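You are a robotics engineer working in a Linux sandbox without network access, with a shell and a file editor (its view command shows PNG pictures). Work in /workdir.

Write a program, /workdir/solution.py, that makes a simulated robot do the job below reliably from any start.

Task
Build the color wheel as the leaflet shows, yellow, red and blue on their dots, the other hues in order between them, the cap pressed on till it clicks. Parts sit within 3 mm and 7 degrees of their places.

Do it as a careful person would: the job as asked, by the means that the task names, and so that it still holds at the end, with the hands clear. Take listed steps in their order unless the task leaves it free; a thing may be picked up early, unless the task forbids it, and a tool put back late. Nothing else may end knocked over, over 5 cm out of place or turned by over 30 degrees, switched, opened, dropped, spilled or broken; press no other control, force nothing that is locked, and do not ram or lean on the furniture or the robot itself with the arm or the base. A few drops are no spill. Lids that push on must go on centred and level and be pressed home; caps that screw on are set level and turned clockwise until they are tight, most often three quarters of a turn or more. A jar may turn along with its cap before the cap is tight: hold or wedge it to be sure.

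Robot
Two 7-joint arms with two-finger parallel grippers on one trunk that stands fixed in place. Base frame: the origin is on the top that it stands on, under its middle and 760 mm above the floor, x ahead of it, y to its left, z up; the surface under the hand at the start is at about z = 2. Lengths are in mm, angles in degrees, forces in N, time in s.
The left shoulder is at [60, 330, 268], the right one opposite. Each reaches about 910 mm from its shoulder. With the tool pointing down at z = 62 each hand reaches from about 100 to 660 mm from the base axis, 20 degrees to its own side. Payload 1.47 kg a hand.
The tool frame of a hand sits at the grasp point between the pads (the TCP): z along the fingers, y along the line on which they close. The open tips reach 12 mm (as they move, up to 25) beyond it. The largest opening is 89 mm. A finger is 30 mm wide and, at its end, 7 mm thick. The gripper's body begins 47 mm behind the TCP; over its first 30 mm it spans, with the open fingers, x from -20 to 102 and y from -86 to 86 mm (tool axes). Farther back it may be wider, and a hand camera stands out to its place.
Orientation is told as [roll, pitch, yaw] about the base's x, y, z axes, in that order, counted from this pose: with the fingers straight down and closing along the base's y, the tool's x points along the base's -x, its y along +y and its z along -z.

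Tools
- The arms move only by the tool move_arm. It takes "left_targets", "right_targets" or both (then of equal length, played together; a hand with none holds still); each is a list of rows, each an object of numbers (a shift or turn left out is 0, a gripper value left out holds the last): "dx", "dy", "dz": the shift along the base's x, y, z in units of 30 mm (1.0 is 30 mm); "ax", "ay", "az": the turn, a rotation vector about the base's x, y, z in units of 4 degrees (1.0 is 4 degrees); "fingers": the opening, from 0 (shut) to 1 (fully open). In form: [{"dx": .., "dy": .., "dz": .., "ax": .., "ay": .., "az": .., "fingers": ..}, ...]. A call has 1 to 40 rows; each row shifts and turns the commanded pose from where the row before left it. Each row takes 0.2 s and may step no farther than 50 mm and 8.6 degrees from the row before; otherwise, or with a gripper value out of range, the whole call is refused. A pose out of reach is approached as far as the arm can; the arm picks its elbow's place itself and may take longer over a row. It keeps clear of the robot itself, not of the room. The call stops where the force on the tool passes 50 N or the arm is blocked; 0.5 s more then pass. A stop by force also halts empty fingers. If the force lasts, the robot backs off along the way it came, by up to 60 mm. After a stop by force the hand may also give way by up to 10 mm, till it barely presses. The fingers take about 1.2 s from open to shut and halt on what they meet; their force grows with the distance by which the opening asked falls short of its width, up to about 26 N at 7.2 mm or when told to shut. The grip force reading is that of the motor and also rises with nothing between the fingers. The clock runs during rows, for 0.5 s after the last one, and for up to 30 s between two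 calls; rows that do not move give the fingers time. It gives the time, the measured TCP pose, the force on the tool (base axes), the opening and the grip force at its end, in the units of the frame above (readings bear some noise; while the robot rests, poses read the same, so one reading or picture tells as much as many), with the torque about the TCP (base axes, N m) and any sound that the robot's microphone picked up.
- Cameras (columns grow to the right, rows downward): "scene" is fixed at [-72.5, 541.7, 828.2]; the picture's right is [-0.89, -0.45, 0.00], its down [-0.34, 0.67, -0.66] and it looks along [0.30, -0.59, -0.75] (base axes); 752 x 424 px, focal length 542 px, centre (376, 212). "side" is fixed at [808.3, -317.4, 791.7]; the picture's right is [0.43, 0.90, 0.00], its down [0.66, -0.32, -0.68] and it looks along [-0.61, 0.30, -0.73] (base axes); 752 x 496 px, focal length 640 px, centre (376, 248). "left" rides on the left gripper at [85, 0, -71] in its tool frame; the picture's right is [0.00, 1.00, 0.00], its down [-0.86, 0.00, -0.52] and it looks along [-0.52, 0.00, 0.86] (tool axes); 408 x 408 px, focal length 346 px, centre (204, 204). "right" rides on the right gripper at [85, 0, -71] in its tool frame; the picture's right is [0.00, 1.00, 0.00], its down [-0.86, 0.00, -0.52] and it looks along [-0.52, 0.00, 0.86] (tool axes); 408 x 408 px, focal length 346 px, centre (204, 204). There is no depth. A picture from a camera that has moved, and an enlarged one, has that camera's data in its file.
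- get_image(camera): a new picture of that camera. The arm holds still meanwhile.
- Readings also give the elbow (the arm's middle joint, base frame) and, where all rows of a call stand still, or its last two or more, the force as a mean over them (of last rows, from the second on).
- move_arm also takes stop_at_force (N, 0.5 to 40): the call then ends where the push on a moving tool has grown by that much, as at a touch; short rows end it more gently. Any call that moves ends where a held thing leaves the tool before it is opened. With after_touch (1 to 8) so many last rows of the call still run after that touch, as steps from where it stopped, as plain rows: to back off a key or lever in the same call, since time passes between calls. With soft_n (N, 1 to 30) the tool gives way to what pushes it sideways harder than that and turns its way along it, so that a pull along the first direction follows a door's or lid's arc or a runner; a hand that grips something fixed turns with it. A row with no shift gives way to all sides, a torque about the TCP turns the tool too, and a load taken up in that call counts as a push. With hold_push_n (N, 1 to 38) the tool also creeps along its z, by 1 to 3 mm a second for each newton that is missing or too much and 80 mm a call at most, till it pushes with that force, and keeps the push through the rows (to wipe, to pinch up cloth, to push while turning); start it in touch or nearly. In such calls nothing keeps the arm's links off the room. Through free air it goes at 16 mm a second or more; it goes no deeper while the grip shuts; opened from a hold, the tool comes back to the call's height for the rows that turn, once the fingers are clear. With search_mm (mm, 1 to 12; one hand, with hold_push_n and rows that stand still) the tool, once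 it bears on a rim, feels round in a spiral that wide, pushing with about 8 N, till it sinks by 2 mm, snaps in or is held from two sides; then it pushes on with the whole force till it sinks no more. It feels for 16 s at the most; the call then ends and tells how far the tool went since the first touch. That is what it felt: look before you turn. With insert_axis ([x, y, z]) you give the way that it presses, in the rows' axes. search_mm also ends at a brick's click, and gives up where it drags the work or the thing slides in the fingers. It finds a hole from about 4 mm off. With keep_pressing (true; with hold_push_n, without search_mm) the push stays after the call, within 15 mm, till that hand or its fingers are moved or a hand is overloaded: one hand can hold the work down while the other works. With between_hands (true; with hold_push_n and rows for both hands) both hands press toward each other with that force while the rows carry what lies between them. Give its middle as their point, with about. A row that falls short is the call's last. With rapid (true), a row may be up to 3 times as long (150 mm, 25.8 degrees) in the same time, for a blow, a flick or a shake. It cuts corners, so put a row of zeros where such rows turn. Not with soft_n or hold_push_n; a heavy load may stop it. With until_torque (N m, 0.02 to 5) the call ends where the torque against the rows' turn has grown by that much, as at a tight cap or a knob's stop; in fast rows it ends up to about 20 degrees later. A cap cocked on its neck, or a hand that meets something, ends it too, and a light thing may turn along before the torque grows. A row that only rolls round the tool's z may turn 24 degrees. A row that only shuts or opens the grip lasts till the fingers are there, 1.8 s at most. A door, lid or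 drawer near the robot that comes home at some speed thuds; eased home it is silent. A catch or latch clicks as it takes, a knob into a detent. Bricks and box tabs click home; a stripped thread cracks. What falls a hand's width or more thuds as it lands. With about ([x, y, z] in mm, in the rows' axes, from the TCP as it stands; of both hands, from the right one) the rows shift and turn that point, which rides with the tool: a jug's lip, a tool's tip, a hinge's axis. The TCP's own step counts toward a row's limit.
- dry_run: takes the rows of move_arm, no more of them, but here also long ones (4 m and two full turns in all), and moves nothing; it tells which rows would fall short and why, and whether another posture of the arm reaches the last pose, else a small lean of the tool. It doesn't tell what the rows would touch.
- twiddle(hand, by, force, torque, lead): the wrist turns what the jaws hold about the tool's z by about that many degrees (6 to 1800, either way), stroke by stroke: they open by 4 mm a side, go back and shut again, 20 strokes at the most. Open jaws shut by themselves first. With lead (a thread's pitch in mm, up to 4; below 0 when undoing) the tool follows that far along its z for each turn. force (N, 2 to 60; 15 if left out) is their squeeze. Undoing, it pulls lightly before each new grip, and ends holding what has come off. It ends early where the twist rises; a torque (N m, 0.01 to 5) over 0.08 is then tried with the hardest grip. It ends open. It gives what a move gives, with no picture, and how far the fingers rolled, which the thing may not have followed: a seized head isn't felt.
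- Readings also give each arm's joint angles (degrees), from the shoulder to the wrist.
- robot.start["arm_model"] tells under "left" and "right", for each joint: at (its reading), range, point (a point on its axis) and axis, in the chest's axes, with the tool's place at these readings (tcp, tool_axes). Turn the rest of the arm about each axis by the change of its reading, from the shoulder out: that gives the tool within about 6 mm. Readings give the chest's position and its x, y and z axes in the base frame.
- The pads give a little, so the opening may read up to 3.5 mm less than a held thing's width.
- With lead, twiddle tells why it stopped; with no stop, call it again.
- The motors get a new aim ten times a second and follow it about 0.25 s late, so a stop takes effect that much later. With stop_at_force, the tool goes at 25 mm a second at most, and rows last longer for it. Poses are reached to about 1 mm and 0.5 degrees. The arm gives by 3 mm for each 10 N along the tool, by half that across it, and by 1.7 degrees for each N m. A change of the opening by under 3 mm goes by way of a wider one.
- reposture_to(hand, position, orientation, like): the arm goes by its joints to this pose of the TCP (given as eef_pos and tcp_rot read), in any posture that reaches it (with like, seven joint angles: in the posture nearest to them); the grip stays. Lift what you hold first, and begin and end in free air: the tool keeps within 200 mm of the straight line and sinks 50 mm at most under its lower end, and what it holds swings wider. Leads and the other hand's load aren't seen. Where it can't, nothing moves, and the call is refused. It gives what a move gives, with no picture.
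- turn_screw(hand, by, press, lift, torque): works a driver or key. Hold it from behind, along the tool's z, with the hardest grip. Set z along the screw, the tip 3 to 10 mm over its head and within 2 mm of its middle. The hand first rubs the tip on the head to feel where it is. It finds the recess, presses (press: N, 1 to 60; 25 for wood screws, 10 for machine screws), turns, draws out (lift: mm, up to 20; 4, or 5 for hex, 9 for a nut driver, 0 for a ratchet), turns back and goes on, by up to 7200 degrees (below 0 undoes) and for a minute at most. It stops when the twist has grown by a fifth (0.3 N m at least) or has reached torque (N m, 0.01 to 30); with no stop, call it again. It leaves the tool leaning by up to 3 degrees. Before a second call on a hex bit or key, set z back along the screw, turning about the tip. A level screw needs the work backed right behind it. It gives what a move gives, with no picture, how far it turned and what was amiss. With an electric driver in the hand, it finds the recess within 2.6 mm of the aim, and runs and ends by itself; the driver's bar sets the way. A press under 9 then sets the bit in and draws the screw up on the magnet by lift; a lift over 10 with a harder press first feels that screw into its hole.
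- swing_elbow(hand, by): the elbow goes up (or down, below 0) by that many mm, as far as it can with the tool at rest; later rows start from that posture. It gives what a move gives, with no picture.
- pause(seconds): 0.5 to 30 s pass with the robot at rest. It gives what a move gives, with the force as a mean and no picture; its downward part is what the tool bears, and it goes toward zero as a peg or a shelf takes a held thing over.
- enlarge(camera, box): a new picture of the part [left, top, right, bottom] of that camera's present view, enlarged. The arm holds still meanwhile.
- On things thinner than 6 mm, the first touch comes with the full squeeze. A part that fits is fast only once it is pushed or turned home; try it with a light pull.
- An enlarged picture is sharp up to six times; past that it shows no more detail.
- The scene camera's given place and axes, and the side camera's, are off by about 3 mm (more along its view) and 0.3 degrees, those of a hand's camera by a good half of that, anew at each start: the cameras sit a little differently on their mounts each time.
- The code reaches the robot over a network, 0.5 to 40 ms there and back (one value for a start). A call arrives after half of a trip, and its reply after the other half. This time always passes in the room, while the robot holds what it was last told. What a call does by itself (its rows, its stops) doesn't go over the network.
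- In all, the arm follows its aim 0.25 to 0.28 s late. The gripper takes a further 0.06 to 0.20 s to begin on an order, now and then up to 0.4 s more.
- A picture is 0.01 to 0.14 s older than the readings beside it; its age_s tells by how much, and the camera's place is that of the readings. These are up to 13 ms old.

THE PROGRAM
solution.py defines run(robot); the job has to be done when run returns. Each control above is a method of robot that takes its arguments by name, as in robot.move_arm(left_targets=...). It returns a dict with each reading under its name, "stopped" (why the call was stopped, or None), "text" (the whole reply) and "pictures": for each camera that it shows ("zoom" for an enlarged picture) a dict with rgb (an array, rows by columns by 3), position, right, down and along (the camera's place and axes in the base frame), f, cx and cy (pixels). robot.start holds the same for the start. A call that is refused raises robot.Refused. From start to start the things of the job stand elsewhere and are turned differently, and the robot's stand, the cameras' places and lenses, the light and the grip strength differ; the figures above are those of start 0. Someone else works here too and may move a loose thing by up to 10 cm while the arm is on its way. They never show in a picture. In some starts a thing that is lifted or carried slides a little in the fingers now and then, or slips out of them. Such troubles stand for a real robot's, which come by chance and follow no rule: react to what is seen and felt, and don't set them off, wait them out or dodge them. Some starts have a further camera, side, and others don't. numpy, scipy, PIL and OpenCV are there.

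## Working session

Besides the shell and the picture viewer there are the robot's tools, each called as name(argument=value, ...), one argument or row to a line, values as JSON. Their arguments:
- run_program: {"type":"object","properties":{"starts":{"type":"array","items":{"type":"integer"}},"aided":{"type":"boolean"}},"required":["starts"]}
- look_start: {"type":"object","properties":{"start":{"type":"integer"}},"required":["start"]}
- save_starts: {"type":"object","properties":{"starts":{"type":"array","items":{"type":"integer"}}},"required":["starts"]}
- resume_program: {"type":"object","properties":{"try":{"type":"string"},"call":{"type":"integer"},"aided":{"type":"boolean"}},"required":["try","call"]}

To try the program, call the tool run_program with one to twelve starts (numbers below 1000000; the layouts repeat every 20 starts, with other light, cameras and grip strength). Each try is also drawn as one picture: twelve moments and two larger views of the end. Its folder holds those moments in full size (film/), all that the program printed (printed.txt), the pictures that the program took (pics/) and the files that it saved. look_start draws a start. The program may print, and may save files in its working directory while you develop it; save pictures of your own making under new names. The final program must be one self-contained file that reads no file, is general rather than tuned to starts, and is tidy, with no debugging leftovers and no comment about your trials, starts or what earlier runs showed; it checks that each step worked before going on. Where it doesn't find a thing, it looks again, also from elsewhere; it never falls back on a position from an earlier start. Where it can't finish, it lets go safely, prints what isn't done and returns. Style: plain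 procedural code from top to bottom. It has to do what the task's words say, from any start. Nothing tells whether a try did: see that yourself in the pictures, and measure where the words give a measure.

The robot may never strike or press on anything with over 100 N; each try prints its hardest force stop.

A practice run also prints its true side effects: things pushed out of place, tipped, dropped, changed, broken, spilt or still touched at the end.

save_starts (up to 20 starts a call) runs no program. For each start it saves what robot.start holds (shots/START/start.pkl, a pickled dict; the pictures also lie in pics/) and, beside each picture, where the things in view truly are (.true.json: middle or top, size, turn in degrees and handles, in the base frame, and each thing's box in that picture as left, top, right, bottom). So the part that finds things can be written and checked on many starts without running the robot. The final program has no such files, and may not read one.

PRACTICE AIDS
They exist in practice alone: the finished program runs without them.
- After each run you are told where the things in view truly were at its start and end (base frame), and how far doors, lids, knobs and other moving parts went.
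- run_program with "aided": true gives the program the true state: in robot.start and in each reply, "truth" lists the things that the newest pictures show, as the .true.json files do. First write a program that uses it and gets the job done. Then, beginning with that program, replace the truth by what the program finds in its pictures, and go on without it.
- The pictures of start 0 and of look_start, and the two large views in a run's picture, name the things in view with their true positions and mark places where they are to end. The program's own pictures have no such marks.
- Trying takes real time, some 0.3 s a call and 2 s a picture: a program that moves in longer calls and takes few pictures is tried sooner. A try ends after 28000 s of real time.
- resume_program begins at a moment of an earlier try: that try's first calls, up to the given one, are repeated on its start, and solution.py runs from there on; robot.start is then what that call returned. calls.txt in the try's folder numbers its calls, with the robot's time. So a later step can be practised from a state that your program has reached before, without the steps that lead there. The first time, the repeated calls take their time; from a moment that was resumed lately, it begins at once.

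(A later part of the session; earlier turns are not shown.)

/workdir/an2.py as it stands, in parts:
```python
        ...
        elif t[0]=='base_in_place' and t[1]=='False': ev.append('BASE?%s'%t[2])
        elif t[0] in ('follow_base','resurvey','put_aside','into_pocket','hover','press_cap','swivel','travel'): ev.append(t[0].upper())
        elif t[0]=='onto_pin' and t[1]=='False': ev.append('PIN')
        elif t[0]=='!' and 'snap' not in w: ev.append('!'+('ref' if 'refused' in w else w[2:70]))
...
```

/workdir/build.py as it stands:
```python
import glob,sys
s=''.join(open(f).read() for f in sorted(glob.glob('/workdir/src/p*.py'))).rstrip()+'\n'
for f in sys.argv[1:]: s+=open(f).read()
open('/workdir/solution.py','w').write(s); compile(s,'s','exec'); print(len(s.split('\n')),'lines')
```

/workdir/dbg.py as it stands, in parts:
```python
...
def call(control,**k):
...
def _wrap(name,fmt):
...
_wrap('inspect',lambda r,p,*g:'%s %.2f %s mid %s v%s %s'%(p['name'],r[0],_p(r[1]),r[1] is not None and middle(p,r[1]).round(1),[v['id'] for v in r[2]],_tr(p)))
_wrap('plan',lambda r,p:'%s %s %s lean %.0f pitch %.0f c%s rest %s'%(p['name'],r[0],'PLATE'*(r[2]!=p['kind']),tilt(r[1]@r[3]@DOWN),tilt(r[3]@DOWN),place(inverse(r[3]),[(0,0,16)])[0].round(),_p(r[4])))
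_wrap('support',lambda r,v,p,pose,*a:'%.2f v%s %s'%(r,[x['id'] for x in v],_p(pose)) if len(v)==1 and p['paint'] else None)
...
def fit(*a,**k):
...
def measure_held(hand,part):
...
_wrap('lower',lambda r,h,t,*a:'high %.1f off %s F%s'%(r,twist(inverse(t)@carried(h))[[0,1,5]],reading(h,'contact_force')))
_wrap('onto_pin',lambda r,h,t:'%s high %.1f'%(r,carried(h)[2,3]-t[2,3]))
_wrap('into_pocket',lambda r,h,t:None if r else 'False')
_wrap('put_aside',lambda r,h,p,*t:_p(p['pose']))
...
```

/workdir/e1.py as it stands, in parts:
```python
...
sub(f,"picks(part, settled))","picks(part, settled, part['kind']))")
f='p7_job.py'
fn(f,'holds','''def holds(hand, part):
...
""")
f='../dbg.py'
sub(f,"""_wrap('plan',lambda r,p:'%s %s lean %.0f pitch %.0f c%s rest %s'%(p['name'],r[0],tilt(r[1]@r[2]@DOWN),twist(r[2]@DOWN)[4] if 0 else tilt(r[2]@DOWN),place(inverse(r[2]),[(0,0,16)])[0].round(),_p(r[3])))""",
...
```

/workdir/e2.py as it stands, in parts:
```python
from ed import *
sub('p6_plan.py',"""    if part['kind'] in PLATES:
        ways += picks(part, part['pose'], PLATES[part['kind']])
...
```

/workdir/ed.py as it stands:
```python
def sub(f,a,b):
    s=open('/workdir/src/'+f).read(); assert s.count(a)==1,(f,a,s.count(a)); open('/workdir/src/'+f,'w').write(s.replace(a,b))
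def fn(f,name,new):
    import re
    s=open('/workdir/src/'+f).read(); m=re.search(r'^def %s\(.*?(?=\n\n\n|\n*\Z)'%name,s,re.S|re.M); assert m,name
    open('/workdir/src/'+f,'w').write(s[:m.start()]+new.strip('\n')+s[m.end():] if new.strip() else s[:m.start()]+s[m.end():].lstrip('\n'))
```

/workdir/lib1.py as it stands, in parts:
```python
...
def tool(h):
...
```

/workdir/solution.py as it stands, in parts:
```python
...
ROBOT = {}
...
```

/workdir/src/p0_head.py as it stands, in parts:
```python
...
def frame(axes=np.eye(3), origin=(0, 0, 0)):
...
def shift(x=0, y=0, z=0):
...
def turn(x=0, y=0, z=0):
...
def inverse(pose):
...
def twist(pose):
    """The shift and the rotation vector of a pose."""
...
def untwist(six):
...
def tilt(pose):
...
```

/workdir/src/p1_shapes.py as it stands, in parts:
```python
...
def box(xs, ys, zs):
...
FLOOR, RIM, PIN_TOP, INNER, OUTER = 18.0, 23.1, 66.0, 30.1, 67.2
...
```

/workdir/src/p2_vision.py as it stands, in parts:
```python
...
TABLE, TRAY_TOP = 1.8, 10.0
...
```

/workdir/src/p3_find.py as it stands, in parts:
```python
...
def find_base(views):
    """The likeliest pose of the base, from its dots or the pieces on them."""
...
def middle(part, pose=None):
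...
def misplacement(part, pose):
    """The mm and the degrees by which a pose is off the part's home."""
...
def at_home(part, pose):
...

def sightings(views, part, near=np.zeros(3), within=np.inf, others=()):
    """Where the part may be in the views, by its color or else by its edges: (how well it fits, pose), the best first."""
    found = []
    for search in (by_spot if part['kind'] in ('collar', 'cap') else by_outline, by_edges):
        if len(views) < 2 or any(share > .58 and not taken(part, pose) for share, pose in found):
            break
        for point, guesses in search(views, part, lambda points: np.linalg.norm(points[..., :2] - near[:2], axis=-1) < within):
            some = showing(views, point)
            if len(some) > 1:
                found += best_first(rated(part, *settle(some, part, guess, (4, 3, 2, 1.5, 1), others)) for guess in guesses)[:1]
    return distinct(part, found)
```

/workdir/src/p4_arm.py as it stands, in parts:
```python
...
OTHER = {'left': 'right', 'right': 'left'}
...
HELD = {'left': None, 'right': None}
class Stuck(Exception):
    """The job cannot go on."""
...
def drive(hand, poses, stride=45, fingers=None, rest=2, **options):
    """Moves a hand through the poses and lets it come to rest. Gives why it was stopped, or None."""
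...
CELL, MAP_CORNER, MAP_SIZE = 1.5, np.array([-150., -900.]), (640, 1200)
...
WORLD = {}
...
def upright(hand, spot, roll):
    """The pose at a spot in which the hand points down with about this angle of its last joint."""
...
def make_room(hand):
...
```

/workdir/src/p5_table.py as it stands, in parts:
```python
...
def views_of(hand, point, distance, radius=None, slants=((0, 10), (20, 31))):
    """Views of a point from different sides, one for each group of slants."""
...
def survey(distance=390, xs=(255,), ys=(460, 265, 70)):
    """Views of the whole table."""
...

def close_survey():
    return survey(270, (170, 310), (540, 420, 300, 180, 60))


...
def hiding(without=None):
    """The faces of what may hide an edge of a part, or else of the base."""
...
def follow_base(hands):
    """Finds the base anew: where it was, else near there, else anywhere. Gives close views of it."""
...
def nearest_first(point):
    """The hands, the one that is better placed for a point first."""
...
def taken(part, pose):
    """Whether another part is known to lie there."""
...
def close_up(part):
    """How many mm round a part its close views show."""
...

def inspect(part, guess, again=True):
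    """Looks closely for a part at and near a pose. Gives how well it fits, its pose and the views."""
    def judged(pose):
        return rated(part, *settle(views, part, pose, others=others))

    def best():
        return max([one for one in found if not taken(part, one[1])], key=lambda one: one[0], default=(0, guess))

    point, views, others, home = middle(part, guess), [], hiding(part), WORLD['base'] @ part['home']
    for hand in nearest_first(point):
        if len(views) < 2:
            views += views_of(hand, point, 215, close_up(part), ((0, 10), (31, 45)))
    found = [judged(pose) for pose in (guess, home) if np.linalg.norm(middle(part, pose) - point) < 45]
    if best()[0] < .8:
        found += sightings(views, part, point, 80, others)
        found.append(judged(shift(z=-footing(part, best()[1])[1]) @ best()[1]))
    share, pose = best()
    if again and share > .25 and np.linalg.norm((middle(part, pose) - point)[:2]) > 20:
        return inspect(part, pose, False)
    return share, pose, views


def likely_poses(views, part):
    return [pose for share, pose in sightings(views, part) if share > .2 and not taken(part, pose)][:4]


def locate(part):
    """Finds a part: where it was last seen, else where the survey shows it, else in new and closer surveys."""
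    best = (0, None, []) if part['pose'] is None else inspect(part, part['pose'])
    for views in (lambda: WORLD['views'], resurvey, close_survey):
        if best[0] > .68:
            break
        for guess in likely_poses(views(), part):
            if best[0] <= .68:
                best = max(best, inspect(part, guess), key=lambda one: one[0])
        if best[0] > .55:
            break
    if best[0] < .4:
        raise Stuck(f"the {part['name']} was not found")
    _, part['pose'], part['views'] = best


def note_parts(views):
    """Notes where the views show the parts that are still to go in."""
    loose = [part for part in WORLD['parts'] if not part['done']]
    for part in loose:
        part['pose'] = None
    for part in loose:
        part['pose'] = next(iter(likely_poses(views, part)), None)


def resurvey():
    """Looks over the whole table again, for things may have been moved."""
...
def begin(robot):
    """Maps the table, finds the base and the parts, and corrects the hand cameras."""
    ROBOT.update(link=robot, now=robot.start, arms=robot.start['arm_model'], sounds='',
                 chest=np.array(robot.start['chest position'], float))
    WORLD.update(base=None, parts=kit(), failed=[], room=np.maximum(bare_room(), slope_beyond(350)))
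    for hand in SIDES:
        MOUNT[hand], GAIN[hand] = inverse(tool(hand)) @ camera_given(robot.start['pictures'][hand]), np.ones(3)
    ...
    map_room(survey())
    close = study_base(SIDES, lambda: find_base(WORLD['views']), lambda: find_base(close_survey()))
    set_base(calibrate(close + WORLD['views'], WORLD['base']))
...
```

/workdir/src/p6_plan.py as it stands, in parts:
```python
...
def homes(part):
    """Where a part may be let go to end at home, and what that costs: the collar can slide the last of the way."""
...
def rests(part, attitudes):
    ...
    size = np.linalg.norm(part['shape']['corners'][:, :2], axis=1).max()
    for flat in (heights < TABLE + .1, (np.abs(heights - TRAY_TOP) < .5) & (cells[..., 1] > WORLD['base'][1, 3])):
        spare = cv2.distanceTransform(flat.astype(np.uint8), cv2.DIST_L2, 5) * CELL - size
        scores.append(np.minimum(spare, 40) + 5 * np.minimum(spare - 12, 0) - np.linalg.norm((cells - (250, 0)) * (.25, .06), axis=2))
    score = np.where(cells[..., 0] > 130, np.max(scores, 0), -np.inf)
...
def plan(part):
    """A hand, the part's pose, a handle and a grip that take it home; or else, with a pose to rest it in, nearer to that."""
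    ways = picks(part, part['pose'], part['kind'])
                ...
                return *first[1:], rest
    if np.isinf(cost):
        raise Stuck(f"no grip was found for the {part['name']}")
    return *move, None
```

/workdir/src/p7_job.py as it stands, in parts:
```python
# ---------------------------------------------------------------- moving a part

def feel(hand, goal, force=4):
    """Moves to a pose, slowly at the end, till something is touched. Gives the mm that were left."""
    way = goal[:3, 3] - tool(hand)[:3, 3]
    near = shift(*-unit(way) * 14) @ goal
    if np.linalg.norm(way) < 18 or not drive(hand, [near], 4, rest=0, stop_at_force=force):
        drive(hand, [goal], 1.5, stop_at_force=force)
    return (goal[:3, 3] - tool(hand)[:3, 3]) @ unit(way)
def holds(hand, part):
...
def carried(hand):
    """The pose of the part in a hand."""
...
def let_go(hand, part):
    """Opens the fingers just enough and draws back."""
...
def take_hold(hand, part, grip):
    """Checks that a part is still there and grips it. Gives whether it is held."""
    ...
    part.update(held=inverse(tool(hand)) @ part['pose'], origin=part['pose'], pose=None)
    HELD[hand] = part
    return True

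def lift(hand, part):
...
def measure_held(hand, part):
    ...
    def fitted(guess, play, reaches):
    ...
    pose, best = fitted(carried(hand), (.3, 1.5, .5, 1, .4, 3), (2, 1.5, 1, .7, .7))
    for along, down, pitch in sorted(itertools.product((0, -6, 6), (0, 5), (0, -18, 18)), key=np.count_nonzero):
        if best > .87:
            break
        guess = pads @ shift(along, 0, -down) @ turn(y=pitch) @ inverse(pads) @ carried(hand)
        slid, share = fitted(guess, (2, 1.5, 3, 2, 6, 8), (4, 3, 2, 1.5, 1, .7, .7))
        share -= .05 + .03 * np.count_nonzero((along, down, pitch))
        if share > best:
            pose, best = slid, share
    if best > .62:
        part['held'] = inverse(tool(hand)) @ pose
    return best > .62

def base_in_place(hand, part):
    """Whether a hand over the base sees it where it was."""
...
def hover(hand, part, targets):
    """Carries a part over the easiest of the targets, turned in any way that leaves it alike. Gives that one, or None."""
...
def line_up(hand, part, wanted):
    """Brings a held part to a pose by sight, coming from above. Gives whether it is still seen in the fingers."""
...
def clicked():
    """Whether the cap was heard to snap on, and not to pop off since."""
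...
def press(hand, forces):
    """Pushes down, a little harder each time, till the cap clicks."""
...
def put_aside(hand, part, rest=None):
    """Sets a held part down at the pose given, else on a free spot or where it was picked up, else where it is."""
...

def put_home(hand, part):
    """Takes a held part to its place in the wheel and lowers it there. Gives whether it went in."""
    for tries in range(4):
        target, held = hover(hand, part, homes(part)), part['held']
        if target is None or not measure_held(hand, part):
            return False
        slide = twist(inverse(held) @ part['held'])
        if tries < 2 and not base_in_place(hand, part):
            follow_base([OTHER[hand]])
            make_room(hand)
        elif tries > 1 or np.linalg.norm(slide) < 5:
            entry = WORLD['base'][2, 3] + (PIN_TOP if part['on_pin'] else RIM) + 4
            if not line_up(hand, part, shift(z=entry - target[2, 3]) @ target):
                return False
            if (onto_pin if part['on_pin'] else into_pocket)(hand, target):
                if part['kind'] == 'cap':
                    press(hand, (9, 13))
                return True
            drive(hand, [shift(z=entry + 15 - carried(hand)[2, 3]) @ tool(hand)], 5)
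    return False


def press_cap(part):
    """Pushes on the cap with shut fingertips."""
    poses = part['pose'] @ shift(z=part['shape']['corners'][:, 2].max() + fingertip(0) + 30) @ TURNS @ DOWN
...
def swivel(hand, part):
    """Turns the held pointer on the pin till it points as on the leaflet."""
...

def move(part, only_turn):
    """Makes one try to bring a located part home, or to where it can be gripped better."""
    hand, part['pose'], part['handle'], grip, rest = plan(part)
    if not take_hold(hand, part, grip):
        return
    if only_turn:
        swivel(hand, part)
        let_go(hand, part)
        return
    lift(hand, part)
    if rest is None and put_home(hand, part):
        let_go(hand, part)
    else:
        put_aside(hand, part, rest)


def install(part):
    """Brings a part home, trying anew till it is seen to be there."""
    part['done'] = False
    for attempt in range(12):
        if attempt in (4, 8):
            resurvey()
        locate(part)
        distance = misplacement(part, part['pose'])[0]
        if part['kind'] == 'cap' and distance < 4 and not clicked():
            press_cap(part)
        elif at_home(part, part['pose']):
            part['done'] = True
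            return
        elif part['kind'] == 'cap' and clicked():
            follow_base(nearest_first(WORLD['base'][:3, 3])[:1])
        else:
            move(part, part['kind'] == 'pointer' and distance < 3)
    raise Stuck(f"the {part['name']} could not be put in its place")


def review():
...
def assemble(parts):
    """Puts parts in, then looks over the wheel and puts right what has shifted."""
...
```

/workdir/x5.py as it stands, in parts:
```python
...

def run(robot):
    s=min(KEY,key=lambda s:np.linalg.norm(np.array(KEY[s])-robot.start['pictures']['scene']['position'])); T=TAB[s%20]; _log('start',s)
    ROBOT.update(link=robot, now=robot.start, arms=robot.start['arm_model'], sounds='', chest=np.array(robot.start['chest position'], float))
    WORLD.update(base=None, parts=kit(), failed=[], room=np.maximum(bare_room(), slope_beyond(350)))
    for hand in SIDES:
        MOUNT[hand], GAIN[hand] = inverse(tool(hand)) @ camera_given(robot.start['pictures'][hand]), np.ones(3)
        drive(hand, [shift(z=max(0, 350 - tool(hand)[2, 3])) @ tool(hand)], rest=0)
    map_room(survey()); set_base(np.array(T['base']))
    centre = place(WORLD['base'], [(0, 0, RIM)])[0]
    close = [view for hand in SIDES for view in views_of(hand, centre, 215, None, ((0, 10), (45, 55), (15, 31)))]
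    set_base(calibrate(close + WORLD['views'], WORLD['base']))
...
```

```bash
cd /workdir && export OMP_NUM_THREADS=1 && cat > e3.py <<'E'
from ed import *
fn('p3_find.py','settle','''
def settle(views, part, guess, reaches=(3, 2, 1.5, 1, .7, .7), others=()):
    """Fits a part at rest; one that is nearly level is taken to lie flat."""
    flat, play = (15, 15, 5, .2, .2, 20), (15, 15, 5, 10, 10, 20)
    pose, share = fit(views, part['shape'], guess, part['paint'], play, reaches, others, frame(origin=middle(part, guess)))
    start, stages = (pose, reaches[-3:]) if tilt(pose) < 8 else (guess, reaches)
    if tilt(start) < 8:
        level = frame(Rotation.align_vectors([(0, 0, 1)], [start[:3, 2]])[0].as_matrix() @ start[:3, :3], start[:3, 3])
        level, as_good = fit(views, part['shape'], level, part['paint'], flat, stages, others)
        if as_good > share - .03:
            pose, share, play = level, as_good, flat
    if part['on_pin']:  # Shade spoils these parts' dull colors, so their bare edges count as much.
        pose, bare = fit(views, part['shape'], pose, None, play, reaches[-3:], others, frame(origin=middle(part, pose)))
        share = min((share + bare) / 2, 2 * share)
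    return pose, share
''')
sub('p3_find.py','within=np.inf, others=()):','within=np.inf, others=(), enough=.58):')
sub('p3_find.py','share > .58 and','share > enough and')
sub('p5_table.py','sightings(views, part, point, 80, others)','sightings(views, part, point, 80, others, .8)')
sub('p5_table.py','''def close_survey():
    return survey(270, (170, 310), (540, 420, 300, 180, 60))
''','''def searches():
    """Ever more thorough looks at the table: the last survey, a new one, then spot by spot from where parts lay."""
    yield WORLD['views']
    yield resurvey()
    spots = box((120, 220, 320), range(-550, 600, 100), (TRAY_TOP,))
    for spot in spots[np.linalg.norm(spots - WORLD['picked'], axis=1).argsort()]:
        yield close_views(spot)
''')
sub('p5_table.py','lambda: find_base(close_survey()))','lambda: find_base(survey(270, (170, 310), (420, 300, 180, 60))))')
sub('p5_table.py','''def inspect(part''','''def close_views(point, radius=None):
    """Two views of a point from near by, with whichever hand gets there."""
    views = []
    for hand in nearest_first(point):
        if len(views) < 2:
            views += views_of(hand, point, 215, radius, ((0, 10), (31, 45)))
    return views


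def inspect(part''')
sub('p5_table.py','''    point, views, others, home = middle(part, guess), [], hiding(part), WORLD['base'] @ part['home']
    for hand in nearest_first(point):
        if len(views) < 2:
            views += views_of(hand, point, 215, close_up(part), ((0, 10), (31, 45)))
''','''    point, others, home = middle(part, guess), hiding(part), WORLD['base'] @ part['home']
    views = close_views(point, close_up(part))
''')
fn('p5_table.py','likely_poses','''
def likely_poses(views, part, least):
    return [pose for share, pose in sightings(views, part) if share > least and not taken(part, pose)][:3]
''')
fn('p5_table.py','locate','''
def locate(part):
    """Finds a part: where it was last seen, else wherever a search shows it."""
    best = (0, None, []) if part['pose'] is None else inspect(part, part['pose'])
    for views in searches() if best[0] < .65 else ():
        for guess in likely_poses(views, part, .2 if views is WORLD['views'] else .35):
            if best[0] < .65:
                best = max(best, inspect(part, guess), key=lambda one: one[0])
        if best[0] > (.52 if views is WORLD['views'] else .46):
            break
    if best[0] < .38:
        raise Stuck(f"the {part['name']} was not found")
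    _, part['pose'], part['views'] = best
''')
sub('p5_table.py','next(iter(likely_poses(views, part)), None)','next(iter(likely_poses(views, part, .3)), None)')
sub('p5_table.py',"failed=[], room","failed=[], picked=np.array([250, 0, 0]), room")
sub('p7_job.py',"    HELD[hand] = part\n","    HELD[hand], WORLD['picked'] = part, tool(hand)[:3, 3]\n")

# the hand's measure of a part that has turned about its own axis
sub('p7_job.py','''    for along, down, pitch in sorted(itertools.product((0, -6, 6), (0, 5), (0, -18, 18)), key=np.count_nonzero):
        if best > .87:
            break
        guess = pads @ shift(along, 0, -down) @ turn(y=pitch) @ inverse(pads) @ carried(hand)
        slid, share = fitted(guess, (2, 1.5, 3, 2, 6, 8), (4, 3, 2, 1.5, 1, .7, .7))
        share -= .05 + .03 * np.count_nonzero((along, down, pitch))
''','''    for slide in SLIDES:
        if best > .85:
            break
        guess = pads @ untwist(slide) @ inverse(pads) @ carried(hand)
        slid, share = fitted(guess, (2, 1.5, 3, 2, 6, 8), (4, 3, 2, 1.5, 1, .7, .7))
        share -= .05 + .03 * np.count_nonzero(slide)
''')
sub('p7_job.py','''    if best > .62:
        part['held'] = inverse(tool(hand)) @ pose
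    return best > .62''','''    if best > .56:
        part['held'] = inverse(tool(hand)) @ pose
    return best > .56''')
sub('p7_job.py','''moving a part

''','''moving a part

# Ways in which a part may have slid between the pads: along them, down, and turned about the grip or the upright.
SLIDES = sorted([(along, 0, down, 0, pitch, 0) for along in (0, -6, 6) for down in (0, -5) for pitch in (0, -18, 18)]
                + [(0, 0, 0, 0, 0, side * yaw) for yaw in range(6, 31, 6) for side in (1, -1)], key=np.count_nonzero)


''')
fn('p7_job.py','lower','''
def raised(pose, height):
    """A pose moved along the base's pin, which need not stand quite upright."""
    return shift(*height * WORLD['base'][:3, 2]) @ pose


def lower(hand, target, force=4):
    """Lowers a held part by touch. Gives the mm that it stays above the target."""
    feel(hand, raised(tool(hand), target[2, 3] - 1.5 - carried(hand)[2, 3]), force)
    return carried(hand)[2, 3] - target[2, 3]
''')
fn('p7_job.py','into_pocket','''
def peck(hand, target, seated, force, times):
    """Lowers a held part, lifting it a little and aiming anew where it meets an edge. Gives whether it got so near the target."""
    high = lower(hand, target, force)
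    for _ in range(times):
        if high > seated and holds(hand, HELD[hand]):
            drive(hand, [raised(tool(hand), 2.5), raised(target, high + 3.5) @ inverse(HELD[hand]['held'])], 2, rest=1)
            high = lower(hand, target, force)
    return high <= seated
''')
fn('p7_job.py','onto_pin','''
def onto_pin(hand, target, may_search):
    """Lowers a held part over the pin, as a last resort feeling round for its tip. Gives whether it is on."""
    seated = max(WORLD['base'][2, 3] + PIN_TOP - 8 - target[2, 3], 3)
    if not peck(hand, target, seated, 9, 2) and may_search and holds(hand, HELD[hand]):
        call('move_arm', **{hand + '_targets': [{'dx': 0.}] * 5}, hold_push_n=8, search_mm=4, insert_axis=[0, 0, -1])
    return carried(hand)[2, 3] - target[2, 3] <= seated
''')
fn('p7_job.py','put_home','''
def put_home(hand, part):
    """Takes a held part to its place in the wheel and lowers it there. Gives whether it went in."""
    trust_base = False
    for tries in range(5):
        target, held = hover(hand, part, homes(part)), part['held']
        if target is None or not measure_held(hand, part):
            return False
        slide = twist(inverse(held) @ part['held'])
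        if not trust_base and not base_in_place(hand, part):
            follow_base([OTHER[hand]])
            make_room(hand)
            trust_base = tries > 0
        elif tries > 1 or np.linalg.norm(slide) < 5:
            entry, trust_base = WORLD['base'][2, 3] + (PIN_TOP if part['on_pin'] else RIM) + 4, False
            if not line_up(hand, part, raised(target, entry - target[2, 3])):
                return False
            if onto_pin(hand, target, tries > 0) if part['on_pin'] else peck(hand, target, 2, 4, 6):
                if part['kind'] == 'cap':
                    press(hand, (9, 13))
                return True
            drive(hand, [raised(tool(hand), entry + 15 - carried(hand)[2, 3])], 5)
    return False
''')
fn('p7_job.py','move','''
def move(part, only_turn):
    """Makes one try to bring a located part home, or to where it can be gripped better. Gives whether it was let go at home."""
    way = plan(part)
    if way is None:
        return False
    hand, part['pose'], part['handle'], grip, rest = way
    if not take_hold(hand, part, grip):
        return False
    if only_turn:
        swivel(hand, part)
    else:
        lift(hand, part)
        if rest is not None or not put_home(hand, part):
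            put_aside(hand, part, rest)
            return False
    let_go(hand, part)
    return True
''')
fn('p7_job.py','install','''
def install(part):
    """Brings a part home, trying anew till it is seen to be there."""
    part['done'], placed, is_cap = False, False, part['kind'] == 'cap'
    for attempt in range(12):
        if attempt in (4, 8):
            resurvey()
        locate(part)
        if placed and not at_home(part, part['pose']):
            follow_base(nearest_first(WORLD['base'][:3, 3])[:1])
        distance = misplacement(part, part['pose'])[0]
        if is_cap and distance < 4 and not clicked():
            press_cap(part)
        elif at_home(part, part['pose']):
            part['done'] = True
            return
        elif not (is_cap and clicked() and distance < 10):
            placed = move(part, part['kind'] == 'pointer' and distance < 3)
    raise Stuck(f"the {part['name']} could not be put in its place")
''')
sub('p6_plan.py','''    if np.isinf(cost):
        raise Stuck(f"no grip was found for the {part['name']}")
    return *move, None''','''    return (*move, None) if np.isfinite(cost) else None''')
sub('p6_plan.py','''    """A hand, the part's pose, a handle and a grip that take it home; or else, with a pose to rest it in, nearer to that."""''','''    """A hand, the part's pose, a handle and a grip that take it home, or to the pose to rest it in that follows; else None."""''')
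sub('p6_plan.py','''    for flat in (heights < TABLE + .1, (np.abs(heights - TRAY_TOP) < .5) & (cells[..., 1] > WORLD['base'][1, 3])):
        spare = cv2.distanceTransform(flat.astype(np.uint8), cv2.DIST_L2, 5) * CELL - size
        scores.append(np.minimum(spare, 40)''','''    tile_tray = (np.abs(heights - TRAY_TOP) < .5) & (cells[..., 1] > WORLD['base'][1, 3])
    for flat, bonus in ((heights < TABLE + .1, 0), (tile_tray, 30 * part['on_pin'])):
        spare = cv2.distanceTransform(flat.astype(np.uint8), cv2.DIST_L2, 5) * CELL - size
        scores.append(bonus + np.minimum(spare, 40)''')
fn('p7_job.py','run','''
def run(robot):
    for step in (lambda: build(robot), stand_clear):
        try:
            step()
        except (Stuck, robot.Refused) as reason:
            print(f'Stopped: {reason}.')
    missing = [part['name'] for part in WORLD['parts'] if not part['done']]
    print(f"Not done: {', '.join(missing)}." if missing else 'The color wheel is built.')
''')
sub('p7_job.py','def run(robot):','''def build(robot):
    begin(robot)
    assemble(WORLD['parts'][:-3])
    assemble(WORLD['parts'][-3:])


def run(robot):''')
sub('../dbg.py',"_wrap('plan',lambda r,p:'%s","_wrap('plan',lambda r,p:'NONE' if r is None else '%s")
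sub('../dbg.py',"lambda r,h,t:'%s high %.1f'","lambda r,h,t,m:'%s high %.1f'")
sub('../dbg.py',"_wrap('into_pocket',lambda r,h,t:None if r else 'False')","_wrap('peck',lambda r,*a:None if r else 'False')")
E
python e3.py; cat an2.py
```

```text
# an2.py run: one line per part that needed more than a plain go
import sys,re,glob
for d in sorted(glob.glob('runs/%s*'%sys.argv[1]),key=lambda s:int(s.split('start')[1])):
    L=[l.rstrip() for l in open(d+'/log.txt') if '] look' not in l]
    print('==',d[5:],L[-1].split(']')[0][1:],' '.join(open(d+'/printed.txt').read().split('\n')[-3:])[:90])
    ev=[]; out=[]; low=[]
    for l in L:
        w=l.split('] ',1)[1].strip(); t=w.split()
        if t[0]=='inspect':
            s=float(re.search(r' (-?\d\.\d\d) ',w)[1]); ev.append('i%.0f'%(100*s))
        elif t[0]=='plan': ev.append('P'+('plate' if 'PLATE' in w else '')+('' if 'rest None' in w else '>rest'))
        elif t[0]=='take_hold' and t[1]=='False': ev.append('MISS'+t[2])
        elif t[0]=='held' and t[2]=='False': ev.append('UNSEEN(%s,%s)'%(t[1],t[3]))
        elif t[0]=='held':
            m=list(map(float,re.search(r'moved \[(.*?)\]',w)[1].split()))
            if max(map(abs,m[:3]))>2 or max(map(abs,m[3:]))>4: ev.append('SLID(%s %s)'%(t[1],' '.join('%.0f'%x for x in m)))
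        elif t[0]=='lower': ev.append('.')
        elif t[0]=='base_in_place' and t[1]=='False': ev.append('BASE?%s'%t[2])
        elif t[0] in ('follow_base','resurvey','put_aside','into_pocket','hover','press_cap','swivel','travel'): ev.append(t[0].upper())
        elif t[0]=='onto_pin' and t[1]=='False': ev.append('PIN')
        elif t[0]=='!' and 'snap' not in w: ev.append('!'+('ref' if 'refused' in w else w[2:70]))
        elif t[0] in ('install','review','note_parts'):
            s=' '.join(ev).replace('. ','.'); ev=[]
            sc=[int(x) for x in re.findall(r'\bi(\d+)',s)]
            if t[0]=='review': 
                if 'astray []' not in w: out.append('   '+w[:60])
            elif t[0]=='note_parts':
                if s or '[]' not in w: out.append('   '+w[11:70]+': '+s)
            elif not re.fullmatch(r'i\d+ P \.{1,4}i\d+',s) or min(sc)<70: out.append('   '+re.sub(r' \(.*','',w[13:])+' @'+l.split()[0][1:]+': '+s)
    if ev: out.append('   END: '+' '.join(ev).replace('. ','.'))
    for o in out: print(o[:int(sys.argv[2]) if len(sys.argv)>2 else 200])
```

```bash
cd /workdir && export OMP_NUM_THREADS=1 && cat > e3.py <<'E'
from ed import *
sub('p7_job.py',"""    hand, part['pose'], part['handle'], grip, rest = way
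""","""    hand, part['pose'], part['handle'], grip, rest = way
    if part['kind'] == 'cap':
        ROBOT['sounds'] = ''
""")
E
python e3.py; sed -i "s/'into_pocket'/'peck'/" an2.py; python build.py dbg.py; python -m pyflakes solution.py 2>&1 | head; python t48.py pin 81 60
```

```text
1735 lines
python3.13: No module named pyflakes
81: collar 0.68(0/0); pointer 0.61(0/0)[0.41]; cap 0.57(1/0)[0.41]
60: collar 0.63(1/0); pointer 0.73(0/0); cap 0.55(0/0)[0.28]
```

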